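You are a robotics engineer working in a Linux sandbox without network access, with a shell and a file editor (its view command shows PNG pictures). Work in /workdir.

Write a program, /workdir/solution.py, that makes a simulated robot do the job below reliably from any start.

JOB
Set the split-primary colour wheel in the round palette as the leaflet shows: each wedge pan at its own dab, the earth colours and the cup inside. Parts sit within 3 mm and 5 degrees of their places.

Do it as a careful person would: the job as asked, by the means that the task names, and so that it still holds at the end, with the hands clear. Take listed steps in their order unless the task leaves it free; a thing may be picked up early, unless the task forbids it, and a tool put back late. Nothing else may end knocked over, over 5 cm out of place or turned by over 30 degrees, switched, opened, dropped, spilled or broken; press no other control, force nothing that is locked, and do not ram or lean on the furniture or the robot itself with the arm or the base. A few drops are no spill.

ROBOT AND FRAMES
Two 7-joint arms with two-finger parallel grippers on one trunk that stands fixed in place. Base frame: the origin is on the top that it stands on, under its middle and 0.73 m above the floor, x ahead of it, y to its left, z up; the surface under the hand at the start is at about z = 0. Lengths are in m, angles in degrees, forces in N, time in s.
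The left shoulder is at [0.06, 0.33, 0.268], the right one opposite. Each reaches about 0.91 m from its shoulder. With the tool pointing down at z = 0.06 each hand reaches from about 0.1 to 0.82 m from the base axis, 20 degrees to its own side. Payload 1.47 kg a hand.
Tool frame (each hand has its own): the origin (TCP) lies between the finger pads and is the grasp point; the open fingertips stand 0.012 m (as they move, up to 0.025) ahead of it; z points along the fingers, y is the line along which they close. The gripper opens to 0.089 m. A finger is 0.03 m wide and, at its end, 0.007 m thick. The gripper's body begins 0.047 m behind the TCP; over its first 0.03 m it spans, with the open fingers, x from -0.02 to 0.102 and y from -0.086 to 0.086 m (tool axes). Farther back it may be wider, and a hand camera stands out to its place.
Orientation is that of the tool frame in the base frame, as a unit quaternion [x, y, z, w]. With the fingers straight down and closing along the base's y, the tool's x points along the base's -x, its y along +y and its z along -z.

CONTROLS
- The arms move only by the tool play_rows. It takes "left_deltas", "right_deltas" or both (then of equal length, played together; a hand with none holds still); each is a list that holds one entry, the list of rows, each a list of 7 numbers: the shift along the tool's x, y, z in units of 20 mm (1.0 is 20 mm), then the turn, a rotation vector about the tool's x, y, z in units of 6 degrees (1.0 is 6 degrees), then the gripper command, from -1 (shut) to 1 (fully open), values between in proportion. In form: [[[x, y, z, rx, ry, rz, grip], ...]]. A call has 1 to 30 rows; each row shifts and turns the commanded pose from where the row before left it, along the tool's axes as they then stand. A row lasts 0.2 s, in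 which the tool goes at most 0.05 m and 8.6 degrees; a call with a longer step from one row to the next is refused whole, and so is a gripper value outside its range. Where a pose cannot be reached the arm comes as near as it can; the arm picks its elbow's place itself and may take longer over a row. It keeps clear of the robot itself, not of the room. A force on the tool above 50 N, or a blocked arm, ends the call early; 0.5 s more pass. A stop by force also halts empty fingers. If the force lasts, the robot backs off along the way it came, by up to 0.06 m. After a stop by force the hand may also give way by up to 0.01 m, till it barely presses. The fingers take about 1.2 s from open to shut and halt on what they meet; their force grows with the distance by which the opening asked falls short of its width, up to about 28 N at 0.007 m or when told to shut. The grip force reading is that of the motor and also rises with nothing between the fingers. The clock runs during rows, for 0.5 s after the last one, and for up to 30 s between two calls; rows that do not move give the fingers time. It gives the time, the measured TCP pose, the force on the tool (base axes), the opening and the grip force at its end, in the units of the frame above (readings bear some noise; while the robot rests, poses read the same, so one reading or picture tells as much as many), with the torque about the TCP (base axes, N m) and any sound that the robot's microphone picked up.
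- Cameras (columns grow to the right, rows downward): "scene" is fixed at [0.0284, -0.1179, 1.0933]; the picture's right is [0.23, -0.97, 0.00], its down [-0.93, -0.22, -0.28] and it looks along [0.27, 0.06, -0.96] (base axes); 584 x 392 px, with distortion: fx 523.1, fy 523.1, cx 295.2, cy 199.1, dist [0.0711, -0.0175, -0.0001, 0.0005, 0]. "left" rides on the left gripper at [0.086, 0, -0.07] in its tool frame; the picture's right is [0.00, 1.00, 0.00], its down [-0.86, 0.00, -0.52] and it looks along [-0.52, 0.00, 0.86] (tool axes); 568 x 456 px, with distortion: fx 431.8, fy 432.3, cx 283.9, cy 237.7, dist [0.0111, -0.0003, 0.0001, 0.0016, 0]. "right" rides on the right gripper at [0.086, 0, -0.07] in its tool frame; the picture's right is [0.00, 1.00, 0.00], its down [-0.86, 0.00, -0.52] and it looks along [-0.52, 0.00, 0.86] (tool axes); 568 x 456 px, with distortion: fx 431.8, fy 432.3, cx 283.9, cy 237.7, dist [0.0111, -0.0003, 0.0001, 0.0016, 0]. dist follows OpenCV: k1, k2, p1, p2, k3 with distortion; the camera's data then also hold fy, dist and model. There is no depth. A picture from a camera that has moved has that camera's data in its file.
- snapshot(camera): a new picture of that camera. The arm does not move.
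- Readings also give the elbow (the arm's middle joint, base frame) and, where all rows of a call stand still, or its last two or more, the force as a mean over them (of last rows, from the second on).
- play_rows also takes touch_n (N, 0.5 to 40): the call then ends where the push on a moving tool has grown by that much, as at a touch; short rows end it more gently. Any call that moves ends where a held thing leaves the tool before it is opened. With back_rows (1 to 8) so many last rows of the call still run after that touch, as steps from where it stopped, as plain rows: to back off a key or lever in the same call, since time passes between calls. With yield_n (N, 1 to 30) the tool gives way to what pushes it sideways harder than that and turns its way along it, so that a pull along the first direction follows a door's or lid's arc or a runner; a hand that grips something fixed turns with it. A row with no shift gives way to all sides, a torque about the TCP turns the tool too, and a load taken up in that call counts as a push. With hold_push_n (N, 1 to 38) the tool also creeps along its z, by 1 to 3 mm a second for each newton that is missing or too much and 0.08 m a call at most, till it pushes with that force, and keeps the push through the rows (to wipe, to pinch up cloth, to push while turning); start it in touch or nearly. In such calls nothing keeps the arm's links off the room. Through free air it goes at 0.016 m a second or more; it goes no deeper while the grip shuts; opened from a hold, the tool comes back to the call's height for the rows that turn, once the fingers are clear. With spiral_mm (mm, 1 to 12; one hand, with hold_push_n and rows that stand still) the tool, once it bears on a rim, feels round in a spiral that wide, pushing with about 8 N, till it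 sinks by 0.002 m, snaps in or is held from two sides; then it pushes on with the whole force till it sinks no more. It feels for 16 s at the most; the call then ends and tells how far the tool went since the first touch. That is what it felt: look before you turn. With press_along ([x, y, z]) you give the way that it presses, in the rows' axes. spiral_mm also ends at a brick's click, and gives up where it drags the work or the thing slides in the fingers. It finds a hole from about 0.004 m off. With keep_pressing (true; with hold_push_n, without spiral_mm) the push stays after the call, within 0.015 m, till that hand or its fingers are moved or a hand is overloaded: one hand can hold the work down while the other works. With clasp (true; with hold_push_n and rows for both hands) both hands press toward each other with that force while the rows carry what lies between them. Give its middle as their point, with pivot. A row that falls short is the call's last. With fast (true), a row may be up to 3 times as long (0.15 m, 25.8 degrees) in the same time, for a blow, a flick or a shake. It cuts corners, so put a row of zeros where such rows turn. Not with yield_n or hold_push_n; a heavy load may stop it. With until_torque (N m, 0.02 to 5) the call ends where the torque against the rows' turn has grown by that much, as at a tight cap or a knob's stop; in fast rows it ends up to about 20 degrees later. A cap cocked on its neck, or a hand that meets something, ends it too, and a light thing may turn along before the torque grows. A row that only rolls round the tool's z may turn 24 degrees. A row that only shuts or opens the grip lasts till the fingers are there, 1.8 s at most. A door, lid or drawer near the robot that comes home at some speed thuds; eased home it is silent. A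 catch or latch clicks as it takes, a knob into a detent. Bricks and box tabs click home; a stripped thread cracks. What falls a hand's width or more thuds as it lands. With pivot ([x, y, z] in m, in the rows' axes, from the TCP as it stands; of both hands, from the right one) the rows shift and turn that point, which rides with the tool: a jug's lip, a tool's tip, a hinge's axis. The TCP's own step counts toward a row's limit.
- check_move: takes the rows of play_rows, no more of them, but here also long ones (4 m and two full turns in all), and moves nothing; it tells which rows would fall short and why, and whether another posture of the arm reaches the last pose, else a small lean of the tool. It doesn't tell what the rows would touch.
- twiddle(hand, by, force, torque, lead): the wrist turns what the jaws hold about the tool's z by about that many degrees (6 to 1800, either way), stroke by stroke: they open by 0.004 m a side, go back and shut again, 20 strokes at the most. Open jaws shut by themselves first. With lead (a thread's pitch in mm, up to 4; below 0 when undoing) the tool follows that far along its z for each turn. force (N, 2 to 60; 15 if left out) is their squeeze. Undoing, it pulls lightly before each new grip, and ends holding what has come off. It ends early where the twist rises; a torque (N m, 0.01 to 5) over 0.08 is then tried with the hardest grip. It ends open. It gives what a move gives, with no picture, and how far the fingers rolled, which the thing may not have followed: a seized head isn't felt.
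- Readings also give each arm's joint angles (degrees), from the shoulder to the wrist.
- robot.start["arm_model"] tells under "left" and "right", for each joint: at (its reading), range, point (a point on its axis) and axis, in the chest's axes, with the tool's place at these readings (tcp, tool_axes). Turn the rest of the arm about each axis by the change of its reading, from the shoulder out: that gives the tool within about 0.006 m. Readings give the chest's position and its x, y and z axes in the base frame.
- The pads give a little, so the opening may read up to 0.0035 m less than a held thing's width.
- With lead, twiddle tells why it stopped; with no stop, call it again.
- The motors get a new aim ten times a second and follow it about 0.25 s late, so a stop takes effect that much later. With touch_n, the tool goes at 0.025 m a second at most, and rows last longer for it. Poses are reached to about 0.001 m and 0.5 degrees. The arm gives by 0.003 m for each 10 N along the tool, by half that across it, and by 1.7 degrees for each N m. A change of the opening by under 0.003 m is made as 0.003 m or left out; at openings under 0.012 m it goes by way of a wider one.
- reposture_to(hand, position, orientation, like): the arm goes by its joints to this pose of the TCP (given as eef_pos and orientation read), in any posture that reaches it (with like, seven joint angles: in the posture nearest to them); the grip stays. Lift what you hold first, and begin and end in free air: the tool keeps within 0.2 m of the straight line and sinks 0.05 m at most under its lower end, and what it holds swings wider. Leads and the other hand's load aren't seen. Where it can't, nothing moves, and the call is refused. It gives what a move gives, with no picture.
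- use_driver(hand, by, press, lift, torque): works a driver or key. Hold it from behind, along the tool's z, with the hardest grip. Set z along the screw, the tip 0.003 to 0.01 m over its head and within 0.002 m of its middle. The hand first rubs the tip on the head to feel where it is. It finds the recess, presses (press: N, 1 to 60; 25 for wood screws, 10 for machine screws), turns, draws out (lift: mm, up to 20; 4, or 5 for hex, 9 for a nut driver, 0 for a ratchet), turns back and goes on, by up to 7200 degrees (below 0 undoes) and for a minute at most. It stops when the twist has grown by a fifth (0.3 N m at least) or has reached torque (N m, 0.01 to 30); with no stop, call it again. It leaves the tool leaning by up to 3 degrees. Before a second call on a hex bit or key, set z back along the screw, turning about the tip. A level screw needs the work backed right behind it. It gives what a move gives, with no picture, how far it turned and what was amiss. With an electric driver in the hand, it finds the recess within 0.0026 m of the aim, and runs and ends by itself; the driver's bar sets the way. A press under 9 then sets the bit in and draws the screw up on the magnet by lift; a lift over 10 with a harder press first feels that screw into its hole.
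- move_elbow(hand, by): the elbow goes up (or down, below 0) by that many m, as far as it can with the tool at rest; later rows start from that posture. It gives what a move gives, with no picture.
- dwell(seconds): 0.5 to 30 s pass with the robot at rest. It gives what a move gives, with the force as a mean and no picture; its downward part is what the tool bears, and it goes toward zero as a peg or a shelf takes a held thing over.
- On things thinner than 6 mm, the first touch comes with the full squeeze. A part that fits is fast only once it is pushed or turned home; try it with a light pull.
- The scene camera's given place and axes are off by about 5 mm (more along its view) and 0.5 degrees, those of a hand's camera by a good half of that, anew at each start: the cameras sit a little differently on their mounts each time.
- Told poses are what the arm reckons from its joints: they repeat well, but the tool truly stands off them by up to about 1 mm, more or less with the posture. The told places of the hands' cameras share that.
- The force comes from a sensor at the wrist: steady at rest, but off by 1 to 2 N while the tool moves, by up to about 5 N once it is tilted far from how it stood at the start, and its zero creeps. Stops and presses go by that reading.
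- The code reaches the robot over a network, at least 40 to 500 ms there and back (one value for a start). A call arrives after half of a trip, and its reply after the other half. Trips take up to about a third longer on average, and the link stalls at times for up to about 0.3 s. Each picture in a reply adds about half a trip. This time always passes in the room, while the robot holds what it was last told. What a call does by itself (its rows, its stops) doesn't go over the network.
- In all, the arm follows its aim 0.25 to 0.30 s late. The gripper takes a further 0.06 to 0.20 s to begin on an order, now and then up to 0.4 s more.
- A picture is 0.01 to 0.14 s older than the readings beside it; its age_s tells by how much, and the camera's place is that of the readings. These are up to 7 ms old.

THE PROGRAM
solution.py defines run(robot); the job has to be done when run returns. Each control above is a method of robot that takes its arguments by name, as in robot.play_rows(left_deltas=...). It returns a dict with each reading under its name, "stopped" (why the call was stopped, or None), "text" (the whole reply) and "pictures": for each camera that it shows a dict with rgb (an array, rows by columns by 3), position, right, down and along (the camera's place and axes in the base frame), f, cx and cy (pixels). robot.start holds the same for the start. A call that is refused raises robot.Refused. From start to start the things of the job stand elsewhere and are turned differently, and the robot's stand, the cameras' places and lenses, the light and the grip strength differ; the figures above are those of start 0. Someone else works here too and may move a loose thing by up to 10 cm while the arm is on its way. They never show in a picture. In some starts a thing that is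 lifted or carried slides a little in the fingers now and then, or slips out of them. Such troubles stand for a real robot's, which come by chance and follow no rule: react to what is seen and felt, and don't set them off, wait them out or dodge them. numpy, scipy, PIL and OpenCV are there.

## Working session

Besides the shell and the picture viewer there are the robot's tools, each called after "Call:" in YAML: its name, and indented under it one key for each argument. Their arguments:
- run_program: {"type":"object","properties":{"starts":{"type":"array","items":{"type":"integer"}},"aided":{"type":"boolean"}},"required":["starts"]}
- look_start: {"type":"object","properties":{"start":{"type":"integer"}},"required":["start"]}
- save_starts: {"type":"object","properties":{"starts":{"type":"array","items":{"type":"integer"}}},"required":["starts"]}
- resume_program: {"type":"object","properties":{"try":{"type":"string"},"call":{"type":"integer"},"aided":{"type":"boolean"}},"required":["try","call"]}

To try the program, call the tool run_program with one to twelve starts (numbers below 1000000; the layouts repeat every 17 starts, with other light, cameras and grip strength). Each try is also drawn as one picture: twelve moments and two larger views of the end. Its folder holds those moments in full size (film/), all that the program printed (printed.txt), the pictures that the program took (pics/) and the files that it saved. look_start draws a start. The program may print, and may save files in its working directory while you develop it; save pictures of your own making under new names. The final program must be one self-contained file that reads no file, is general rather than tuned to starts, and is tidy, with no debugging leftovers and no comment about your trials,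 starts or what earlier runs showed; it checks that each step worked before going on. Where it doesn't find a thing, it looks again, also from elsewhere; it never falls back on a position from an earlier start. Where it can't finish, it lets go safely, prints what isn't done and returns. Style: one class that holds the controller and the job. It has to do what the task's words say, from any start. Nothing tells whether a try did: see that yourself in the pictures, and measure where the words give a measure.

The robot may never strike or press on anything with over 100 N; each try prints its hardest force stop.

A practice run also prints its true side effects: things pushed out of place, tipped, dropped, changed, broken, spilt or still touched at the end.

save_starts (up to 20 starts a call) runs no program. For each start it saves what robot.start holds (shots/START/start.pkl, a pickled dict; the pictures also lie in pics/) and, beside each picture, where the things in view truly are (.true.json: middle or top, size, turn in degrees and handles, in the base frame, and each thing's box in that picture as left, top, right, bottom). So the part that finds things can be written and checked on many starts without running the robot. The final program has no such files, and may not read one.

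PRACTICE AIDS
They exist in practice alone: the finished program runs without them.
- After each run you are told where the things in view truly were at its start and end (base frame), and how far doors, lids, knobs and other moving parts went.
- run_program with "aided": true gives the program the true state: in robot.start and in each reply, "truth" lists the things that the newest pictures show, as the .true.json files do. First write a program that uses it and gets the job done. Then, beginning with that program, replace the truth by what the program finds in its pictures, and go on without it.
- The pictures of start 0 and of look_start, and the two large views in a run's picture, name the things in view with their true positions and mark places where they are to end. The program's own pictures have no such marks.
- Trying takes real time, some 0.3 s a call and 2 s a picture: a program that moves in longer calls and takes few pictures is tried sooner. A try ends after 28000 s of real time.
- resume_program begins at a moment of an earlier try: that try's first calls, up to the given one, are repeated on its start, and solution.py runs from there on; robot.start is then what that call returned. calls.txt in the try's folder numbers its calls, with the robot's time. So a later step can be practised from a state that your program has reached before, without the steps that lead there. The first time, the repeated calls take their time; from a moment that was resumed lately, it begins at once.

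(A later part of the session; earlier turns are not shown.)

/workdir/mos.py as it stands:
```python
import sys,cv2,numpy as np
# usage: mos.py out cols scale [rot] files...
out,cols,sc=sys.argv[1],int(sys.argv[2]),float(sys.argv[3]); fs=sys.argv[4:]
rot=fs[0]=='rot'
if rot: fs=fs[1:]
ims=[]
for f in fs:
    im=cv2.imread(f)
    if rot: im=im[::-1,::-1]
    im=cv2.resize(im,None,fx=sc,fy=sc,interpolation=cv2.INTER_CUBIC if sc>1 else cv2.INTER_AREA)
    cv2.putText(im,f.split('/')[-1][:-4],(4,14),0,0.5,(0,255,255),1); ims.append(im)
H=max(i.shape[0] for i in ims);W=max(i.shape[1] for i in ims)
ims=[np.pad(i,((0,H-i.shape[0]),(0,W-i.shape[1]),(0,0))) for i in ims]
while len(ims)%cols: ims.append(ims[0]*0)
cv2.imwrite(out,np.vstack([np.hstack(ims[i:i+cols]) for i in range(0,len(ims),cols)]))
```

View /workdir/start0/pics/000_scene.png

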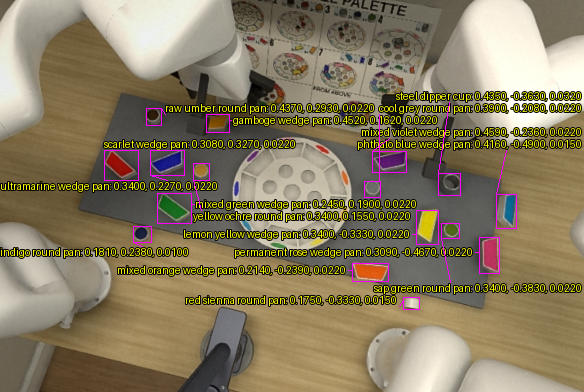

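```bash
cd /workdir && cat shots/0/pics/000_scene.true.json | head -60; python - <<'E'
import json,pickle,numpy as np
for s in range(17):
    d=pickle.load(open(f'shots/{s}/start.pkl','rb'))
    th={}
    for c in ['scene','left','right']:
        for t in json.load(open(f'shots/{s}/pics/000_{c}.true.json'))['things']:
            th[t['name']]=t
    pal=[t for n,t in th.items() if 'palette' in n]
    print('==',s,len(th),'pal',[t.get('centre') for t in pal],'L',d['left_eef_pos'],'R',d['right_eef_pos'])
    for n,t in th.items():
        if t['tilt'] and abs(t['tilt'])>3 or t['centre'][2]<0.02: print('    ',n.ljust(28),t['centre'],t['yaw'],t['tilt'])
E
```

```text
{"time_s": 0.0, "things": [{"name": "scarlet wedge pan", "centre": [0.308, 0.327, 0.022], "size": [0.072, 0.031, 0.02], "yaw": -118.0, "tilt": 0, "foot_top_z": [0.012, 0.032], "box": [104, 150, 138, 180]}, {"name": "mixed orange wedge pan", "centre": [0.214, -0.239, 0.022], "size": [0.072, 0.031, 0.02], "yaw": -82.0, "tilt": 0, "foot_top_z": [0.012, 0.032], "box": [352, 263, 388, 281]}, {"name": "gamboge wedge pan", "centre": [0.452, 0.162, 0.022], "size": [0.072, 0.031, 0.02], "yaw": -71.0, "tilt": 0, "foot_top_z": [0.012, 0.032], "box": [206, 114, 229, 132]}, {"name": "lemon yellow wedge pan", "centre": [0.34, -0.333, 0.022], "size": [0.072, 0.031, 0.02], "yaw": 178.0, "tilt": 0, "foot_top_z": [0.012, 0.032], "box": [416, 210, 438, 244]}, {"name": "mixed green wedge pan", "centre": [0.245, 0.19, 0.022], "size": [0.072, 0.031, 0.02], "yaw": -112.0, "tilt": 0, "foot_top_z": [0.012, 0.032], "box": [157, 193, 191, 223]}, {"name": "phthalo blue wedge pan", "centre": [0.416, -0.49, 0.015], "size": [0.072, 0.031, 0.02], "yaw": -179.0, "tilt": 28, "foot_top_z": [-0.001, 0.031], "box": [496, 194, 516, 228]}, {"name":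 "ultramarine wedge pan", "centre": [0.34, 0.227, 0.022], "size": [0.072, 0.031, 0.02], "yaw": -52.0, "tilt": 0, "foot_top_z": [0.012, 0.032], "box": [150, 150, 184, 175]}, {"name": "mixed violet wedge pan", "centre": [0.459, -0.236, 0.022], "size": [0.072, 0.031, 0.02], "yaw": -63.0, "tilt": 0, "foot_top_z": [0.012, 0.032], "box": [372, 151, 406, 172]}, {"name": "permanent rose wedge pan", "centre": [0.309, -0.467, 0.022], "size": [0.072, 0.031, 0.02], "yaw": -171.0, "tilt": 0, "foot_top_z": [0.012, 0.032], "box": [479, 237, 499, 273]}, {"name": "yellow ochre round pan", "centre": [0.34, 0.155, 0.022], "size": [0.03, 0.03, 0.02], "yaw": -90.0, "tilt": 0, "foot_top_z": [0.012, 0.032], "box": [193, 163, 209, 180]}, {"name": "red sienna round pan", "centre": [0.175, -0.333, 0.015], "size": [0.03, 0.03, 0.02], "yaw": 95.0, "tilt": 90, "foot_top_z": [-0.003, 0.032], "box": [403, 297, 419, 309]}, {"name": "raw umber round pan", "centre": [0.437, 0.293, 0.022], "size": [0.03, 0.03, 0.02], "yaw": 67.0, "tilt": 0, "foot_top_z": [0.012, 0.032], "box": [146, 108, 161, 125]}, {"name": "sap green round pan", "centre": [0.34, -0.383, 0.022], "size": [0.03, 0.03, 0.02], "yaw": -111.0, "tilt": 0, "foot_top_z": [0.012, 0.032], "box": [441, 223, 459, 238]}, {"name": "indigo round pan", "centre": [0.181, 0.238, 0.01], "size": [0.03, 0.03, 0.02], "yaw": -116.0, "tilt": 0, "foot_top_z": [0.0, 0.02], "box": [133, 226, 151, 242]}, {"name": "cool grey round pan", "centre": [0.39, -0.208, 0.022], "size": [0.03, 0.03, 0.02], "yaw": 148.0, "tilt": 0, "foot_top_z": [0.012, 0.032], "box": [364, 181, 380, 197]}, {"name": "steel dipper cup", "centre": [0.435, -0.363, 0.032], "size": [0.036, 0.036, 0.04], "yaw": -90.0, "tilt": 0, "foot_top_z": [0.012, 0.052], "box": [438, 173, 460, 195]}]}== 0 16 pal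 [] L [0.384, 0.0788, 0.3292] R [0.3903, -0.2481, 0.3491]
     phthalo blue wedge pan       [0.416, -0.49, 0.015] -179.0 28
     red sienna round pan         [0.175, -0.333, 0.015] 95.0 90
     indigo round pan             [0.181, 0.238, 0.01] -116.0 0
== 1 16 pal [] L [0.5907, 0.0957, 0.2745] R [0.4048, -0.4036, 0.3412]
     permanent rose wedge pan     [0.188, -0.493, 0.018] 60.0 18
     red sienna round pan         [0.177, -0.376, 0.015] -91.0 90
     sap green round pan          [0.287, -0.552, 0.015] -1.0 90
== 2 16 pal [] L [0.3867, -0.0615, 0.2911] R [0.0726, -0.7305, 0.3055]
     raw umber round pan          [0.452, 0.198, 0.015] 90.0 90
     indigo round pan             [0.124, 0.144, 0.015] 87.0 90
== 3 16 pal [[0.34, -0.045, 0.02]] L [0.388, 0.0515, 0.2802] R [0.3917, -0.2463, 0.3464]
== 4 16 pal [] L [0.3775, 0.1047, 0.2938] R [0.3834, -0.259, 0.3182]
     indigo round pan             [0.186, 0.239, 0.015] 51.0 30
== 5 16 pal [] L [0.4309, 0.2608, 0.3303] R [0.3585, -0.1588, 0.3283]
     red sienna round pan         [0.188, -0.205, 0.016] 63.0 36
     sap green round pan          [0.348, -0.397, 0.015] -1.0 90
     indigo round pan             [0.163, 0.394, 0.01] 105.0 0
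== 6 16 pal [[0.34, -0.195, 0.02]] L [0.5058, -0.0035, 0.3048] R [0.0682, -0.7304, 0.3263]
     sap green round pan          [0.329, -0.647, 0.015] -2.0 90
== 7 16 pal [] L [0.4195, 0.1958, 0.2752] R [0.3676, -0.134, 0.3452]
     raw umber round pan          [0.502, 0.322, 0.015] -87.0 90
     sap green round pan          [0.275, -0.402, 0.015] -4.0 90
== 8 16 pal [] L [0.3698, 0.1296, 0.3079] R [0.4062, -0.2218, 0.2736]
     permanent rose wedge pan     [0.191, -0.428, 0.019] 113.0 22
     raw umber round pan          [0.492, 0.219, 0.016] -163.0 36
== 9 16 pal [[0.34, -0.045, 0.02]] L [0.3797, 0.0932, 0.3108] R [0.3936, -0.2437, 0.2931]
     colour wheel board           [0.34, -0.045, 0.006] -90.0 0
== 10 16 pal [] L [0.3857, 0.0687, 0.3587] R [0.4133, -0.3162, 0.2636]
     mixed green wedge pan        [0.134, 0.081, 0.015] -89.0 27
     phthalo blue wedge pan       [0.44, -0.534, 0.015] 50.0 30
     permanent rose wedge pan     [0.141, -0.453, 0.019] -177.0 18
== 11 16 pal [] L [0.3928, 0.2447, 0.2714] R [0.3721, -0.121, 0.3596]
     mixed orange wedge pan       [0.188, -0.108, 0.019] 15.0 15
     mixed green wedge pan        [0.172, 0.298, 0.016] 87.0 90
     steel dipper cup             [0.534, -0.205, 0.018] 100.0 90
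== 12 16 pal [] L [0.4554, 0.0818, 0.2577] R [0.4659, -0.3499, 0.2715]
     red sienna round pan         [0.175, -0.306, 0.015] -87.0 90
     indigo round pan             [0.184, 0.274, 0.01] 101.0 0
== 13 16 pal [] L [0.391, 0.2483, 0.297] R [0.3739, -0.1159, 0.32]
     mixed orange wedge pan       [0.19, -0.163, 0.019] 30.0 16
     raw umber round pan          [0.493, 0.378, 0.015] 35.0 33
     sap green round pan          [0.308, -0.396, 0.015] 178.0 90
     indigo round pan             [0.186, 0.364, 0.015] 86.0 31
== 14 16 pal [] L [0.3697, 0.1272, 0.3362] R [0.391, -0.2472, 0.2842]
     phthalo blue wedge pan       [0.494, -0.398, 0.015] 90.0 31
     indigo round pan             [0.149, 0.22, 0.01] 143.0 0
== 15 16 pal [] L [0.4108, 0.2127, 0.2875] R [0.4872, -0.1222, 0.2813]
== 16 16 pal [] L [0.3881, 0.0522, 0.3128] R [0.404, -0.2258, 0.2847]
     permanent rose wedge pan     [0.221, -0.49, 0.015] 176.0 31
```

```bash
cd /workdir && python mos.py v/a.png 3 1 shots/{1,2,3,4,5,6,7,8,9}/pics/000_scene.png && python mos.py v/b.png 3 1 shots/{10,11,12,13,14,15,16,0}/pics/000_scene.png; python - <<'E'
import pickle
d=pickle.load(open('shots/0/start.pkl','rb'))
print(d.keys()); print(d['arm_model']); print({k:v for k,v in d['pictures']['left'].items() if k!='rgb'})
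E
```

```text
dict_keys(['stopped', 'text', 't', 'left_eef_pos', 'left_orientation', 'left_force', 'left_torque', 'left_gripper_width', 'left_gripper_force', 'left_joint angles', 'left_elbow', 'right_eef_pos', 'right_orientation', 'right_force', 'right_torque', 'right_gripper_width', 'right_gripper_force', 'right_joint angles', 'right_elbow', 'chest position', 'chest axes', 'pictures', 'arm_model'])
{'left': {'at': [39.75, -13.49, -1.72, 114.47, -0.41, 78.97, -141.77], 'range': [[-175.0, 175.0], [-116.0, 118.0], [-175.0, 175.0], [-3.0, 181.0], [-175.0, 175.0], [-95.0, 178.0], [-175.0, 175.0]], 'point': [[0.06, 0.33, 0.0], [0.06, 0.33, 0.0], [0.0075, 0.3737, 0.285], [0.0477, 0.3423, 0.2972], [0.324, 0.1259, 0.308], [0.324, 0.1259, 0.308], [0.3839, 0.0789, 0.211]], 'axis': [[0.0, 0.0, -1.0], [0.6394, 0.7688, 0.0], [0.1793, -0.1492, -0.9724], [0.6167, 0.7872, -0.007], [-0.7719, 0.6064, 0.1907], [0.6178, 0.7864, 0.0001], [-0.0006, 0.0004, 1.0]], 'slides': [False, False, False, False, False, False, False], 'tcp': [0.384, 0.0788, 0.0612], 'tool_axes': [[-1.0, -0.0014, -0.0006], [-0.0014, 1.0, -0.0004], [0.0006, -0.0004, -1.0]]}, 'right': {'at': [75.67, -40.84, -41.6, 120.86, -25.71, 91.78, -139.13], 'range': [[-175.0, 175.0], [-116.0, 118.0], [-175.0, 175.0], [-3.0, 181.0], [-175.0, 175.0], [-95.0, 178.0], [-175.0, 175.0]], 'point': [[0.06, -0.33, 0.0], [0.06, -0.33, 0.0], [0.0126, -0.5156, 0.2217], [0.0537, -0.4955, 0.2474], [0.3328, -0.2982, 0.328], [0.3328, -0.2982, 0.328], [0.3902, -0.2483, 0.231]], 'axis': [[0.0, 0.0, 1.0], [-0.9689, 0.2475, 0.0], [-0.1618, -0.6336, 0.7566], [-0.6003, 0.6717, 0.4341], [0.7553, 0.6546, 0.0316], [-0.6549, 0.7557, 0.0005], [0.0001, 0.0008, -1.0]], 'slides': [False, False, False, False, False, False, False], 'tcp': [0.3902, -0.2482, 0.0812],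 'tool_axes': [[-1.0, -0.0007, -0.0001], [-0.0007, 1.0, 0.0008], [0.0001, 0.0008, -1.0]]}}
{'position': array([0.298 , 0.0787, 0.3992]), 'right': array([-3.1e-03,  1.0e+00,  1.0e-04]), 'down': array([0.8557, 0.0025, 0.5175]), 'along': array([ 0.5175,  0.0017, -0.8557]), 'f': 431.8, 'cx': 283.9, 'cy': 237.7, 'fy': 432.3, 'dist': array([ 0.0111, -0.0003,  0.0001,  0.0016,  0.    ]), 'model': 'radial', 'age_s': 0.031}
```

View /workdir/v/a.png

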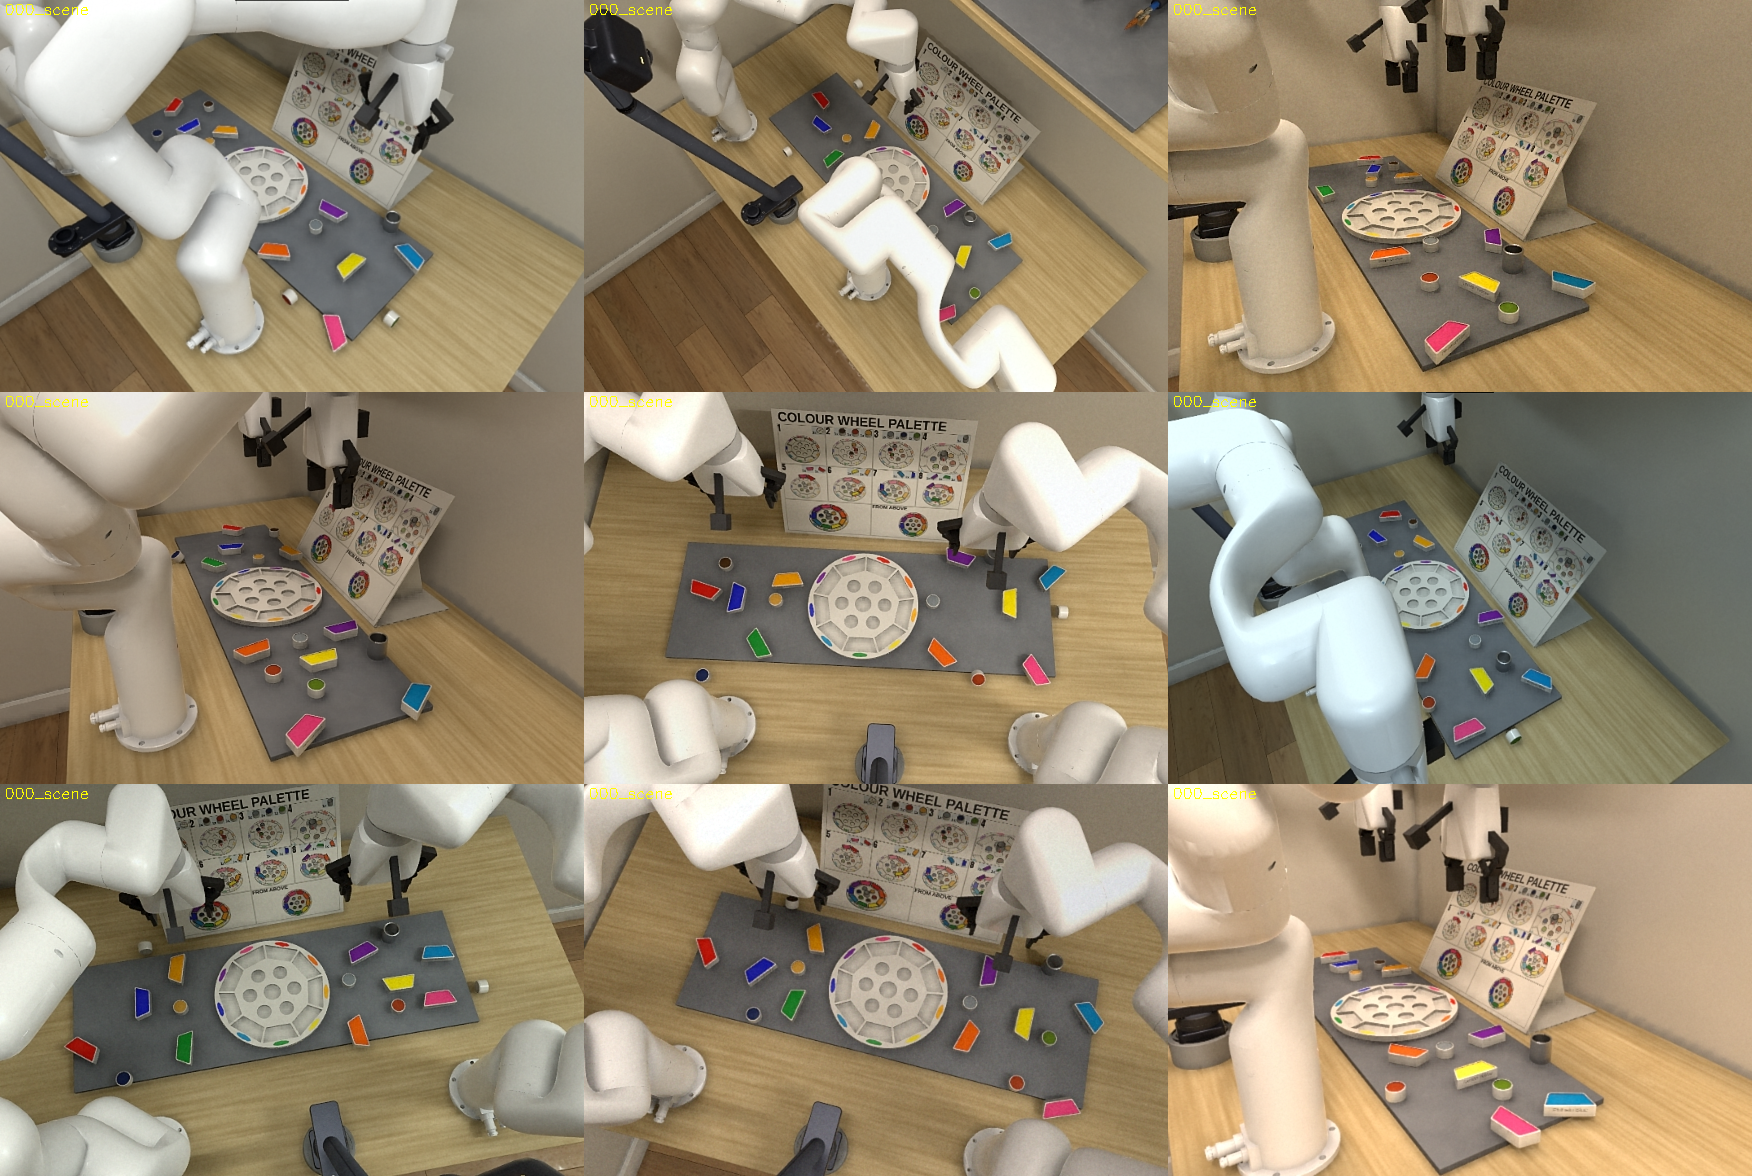

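View /workdir/v/b.png

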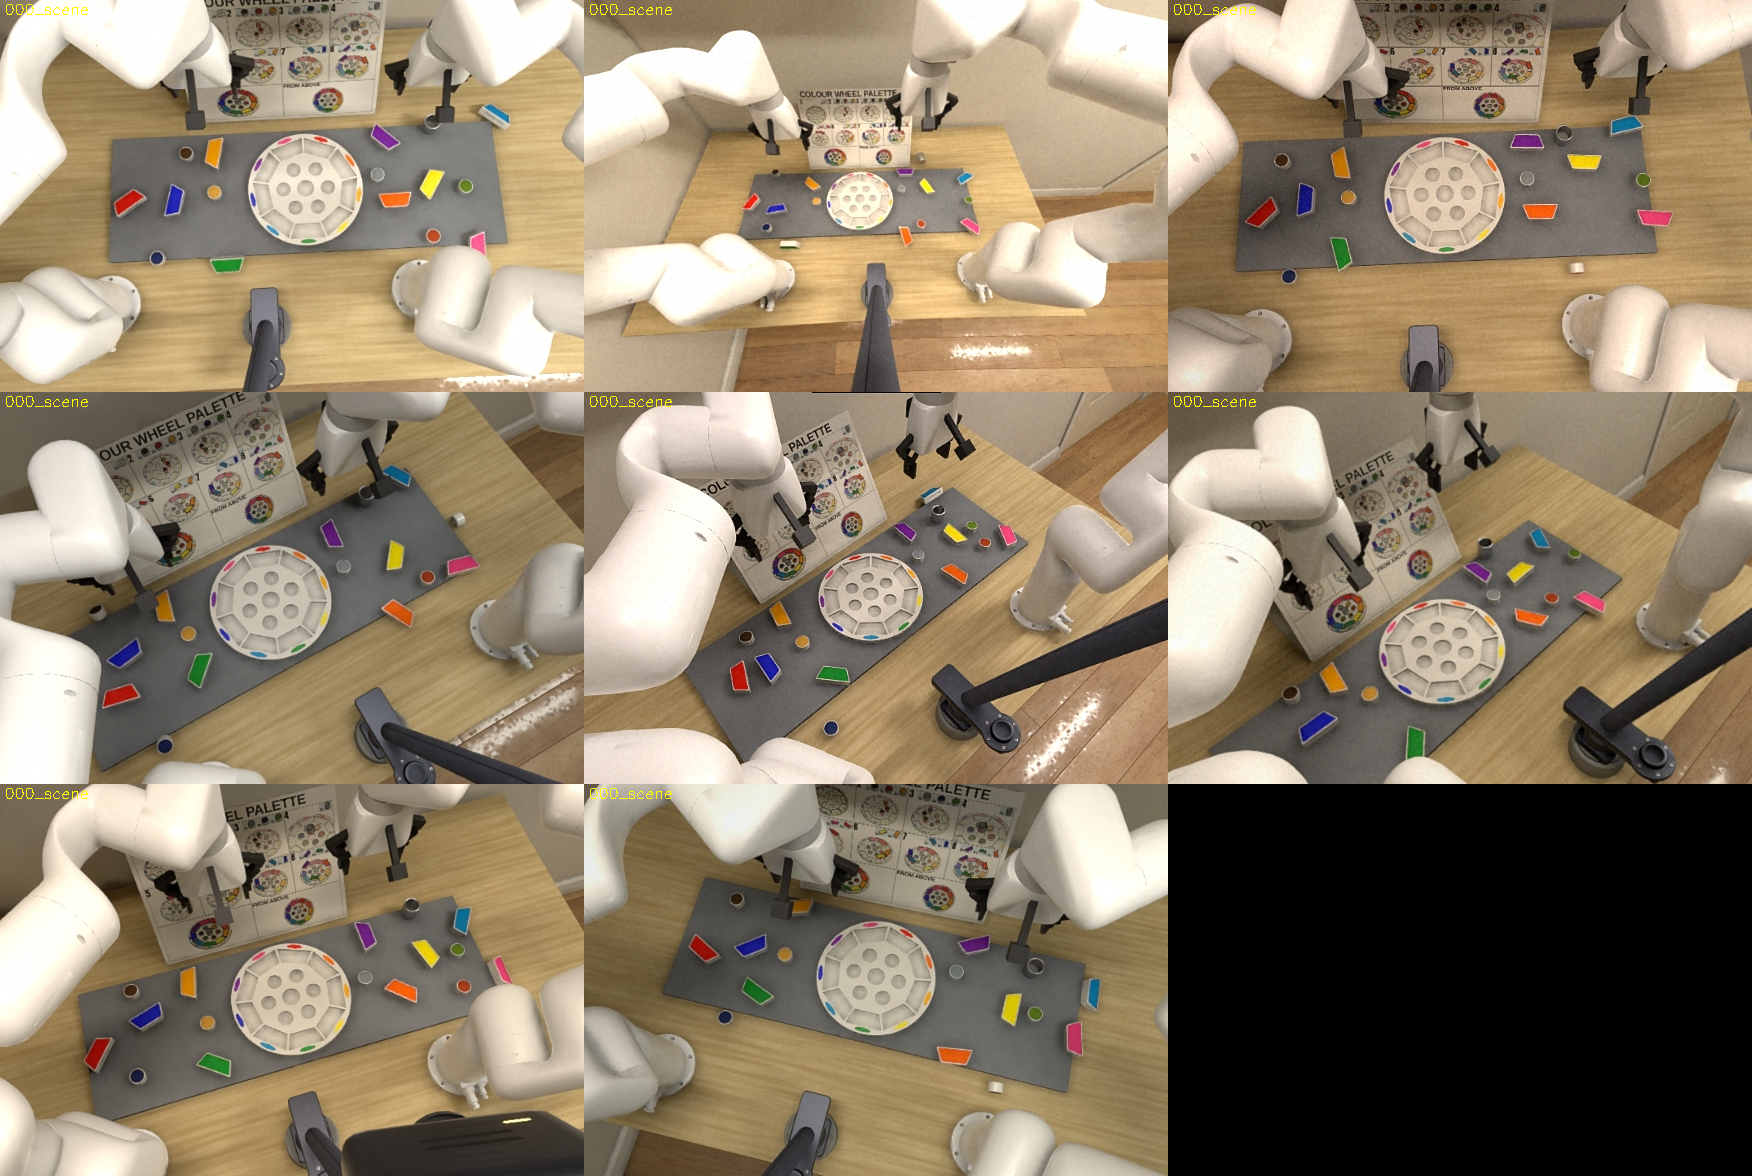

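```bash
cd /workdir && python - <<'E'
import pickle,cv2,numpy as np
log=pickle.load(open('runs/005_start0/log.pkl','rb'))
print([(i,t,c) for i,(t,c,r) in enumerate(log)])
log6=pickle.load(open('runs/006_start0/log.pkl','rb'))
print([(i,t,c) for i,(t,c,r) in enumerate(log6)])
seen={};ims=[]
for t,c,r in log:
    seen[t]=seen.get(t,0)+1
    if seen[t]==2 and c!='scene': ims.append(r['pictures'][c]['rgb'][:,:,::-1])
ims=ims[:7]+[r['pictures'][c]['rgb'][:,:,::-1] for t,c,r in log6 if t.endswith('near')][:2]
while len(ims)%3: ims.append(ims[0]*0)
cv2.imwrite('v/a.png',np.vstack([np.hstack(ims[i:i+3]) for i in range(0,len(ims),3)]))
print(log[3][2]['read']['text'])
E
tail -30 runs/006_start0/printed.txt | cut -c1-220
```

```text
[(0, 'side far', 'right'), (1, 'side', 'right'), (2, 'front', 'right'), (3, 'front 0.0888', 'right'), (4, 'own 0.0888', 'left'), (5, 'front 0.0747', 'right'), (6, 'own 0.0747', 'left'), (7, 'front 0.06', 'right'), (8, 'own 0.06', 'left'), (9, 'front 0.0447', 'right'), (10, 'own 0.0447', 'left'), (11, 'front 0.0201', 'right'), (12, 'own 0.0201', 'left'), (13, 'front 0', 'right'), (14, 'own 0', 'left'), (15, 'pal', 'right'), (16, 'pal', 'right'), (17, 'pal', 'right'), (18, 'pal', 'right'), (19, 'pal', 'right'), (20, 'pal', 'right'), (21, 'lemon', 'right'), (22, 'lemon', 'right'), (23, 'lemon', 'right'), (24, 'cup', 'right'), (25, 'cup', 'right'), (26, 'cup', 'right'), (27, 'grey', 'right'), (28, 'grey', 'right'), (29, 'grey', 'right'), (30, '', 'scene'), (31, 'pal', 'left'), (32, 'pal', 'left'), (33, 'pal', 'left'), (34, 'pal', 'left'), (35, 'pal', 'left'), (36, 'pal', 'left')]
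[(0, 'shelf', 'right'), (1, 'grey hover', 'right'), (2, 'grey low', 'right'), (3, 'grey shut', 'right'), (4, 'grey over', 'right'), (5, 'grey near', 'right'), (6, 'grey in', 'right'), (7, 'grey done', 'right'), (8, 'cup hover', 'right'), (9, 'cup low', 'right'), (10, 'cup shut', 'right'), (11, 'cup over', 'right'), (12, 'cup near', 'right'), (13, 'cup in', 'right'), (14, 'cup done', 'right'), (15, 'lemon hover', 'right'), (16, 'lemon low', 'right'), (17, 'lemon shut', 'right'), (18, 'lemon over', 'right'), (19, 'lemon near', 'right'), (20, 'lemon in', 'right'), (21, 'lemon done', 'right'), (22, 'sap hover', 'right'), (23, 'sap low', 'right'), (24, 'sap shut', 'right'), (25, 'sap over', 'right'), (26, 'sap near', 'right'), (27, 'sap in', 'right'), (28, 'sap done', 'right')]
180 0 0.25 every row is in reach
180 0 0.22 right hand would fall short: row 3 (row 3: joint 4 at its end (1 is at the shoulder); short by 0.017 m and 0.0 degrees; another posture of the arm reaches the last pose)
180 0 0.2 right hand would fall short: row 4 (row 4: joint 2, 4 at its end (1 is at the shoulder); short by 0.034 m and 0.0 degrees; another posture of the arm reaches the last pose)
180 0 0.175 right hand would fall short: row 3, 4 (row 3: joint 2, 4 at its end (1 is at the shoulder); short by 0.018 m and 0.0 degrees; no clear posture reaches the last pose from here; it does with the tool turned by 
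180 0 0.15 right hand would fall short: row 3, 4, 5 (row 3: joint 2, 4 at its end (1 is at the shoulder); short by 0.009 m and 0.0 degrees; no clear posture reaches the last pose from here)
180 -15 0.25 every row is in reach
180 -15 0.22 every row is in reach
180 -15 0.2 every row is in reach
180 -15 0.175 every row is in reach
180 -15 0.15 right hand would fall short: row 5 (row 5: joint 4 at its end (1 is at the shoulder); short by 0.02 m and 2.0 degrees; no clear posture reaches the last pose from here)
180 -30 0.25 every row is in reach
180 -30 0.22 every row is in reach
180 -30 0.2 every row is in reach
180 -30 0.175 every row is in reach
180 -30 0.15 right hand would fall short: row 5 (row 5: the arm would meet the robot's body; short by 0.017 m and 3.0 degrees; no clear posture reaches the last pose from here)
180 -45 0.25 every row is in reach
180 -45 0.22 every row is in reach
180 -45 0.2 every row is in reach
180 -45 0.175 every row is in reach
180 -45 0.15 right hand would fall short: row 6 (row 6: the arm would meet the robot's body; short by 0.023 m and 6.0 degrees; no clear posture reaches the last pose from here)
90 0 0.25 every row is in reach
90 0 0.22 right hand would fall short: row 11, 12 (row 11: joint 2, 4 at its end (1 is at the shoulder); short by 0.005 m and 3.0 degrees; another posture of the arm reaches the last pose)
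90 0 0.2 right hand would fall short: row 10, 11, 12 (row 10: joint 2, 4 at its end (1 is at the shoulder); short by 0.012 m and 7.0 degrees; no clear posture reaches the last pose from here; it does with the tool turned
90 0 0.175 right hand would fall short: row 8, 9, 10, 11, 12 (row 8: joint 2, 4 at its end (1 is at the shoulder); short by 0.006 m and 3.0 degrees; no clear posture reaches the last pose from here)
90 0 0.15 right hand would fall short: row 7, 8, 9, 10, 11, 12 (row 7: joint 2, 4 at its end (1 is at the shoulder); short by 0.006 m and 3.0 degrees; no clear posture reaches the last pose from here)
135 -30 0.25 every row is in reach
135 -30 0.22 every row is in reach
135 -30 0.2 every row is in reach
135 -30 0.175 every row is in reach
135 -30 0.15 right hand would fall short: row 6, 7 (row 6: the arm would meet the robot's body; short by 0.008 m and 2.0 degrees; no clear posture reaches the last pose from here)Traceback (most recent call last):
  File "<stdin>", line 13, in <module>
KeyError: 'read'
```

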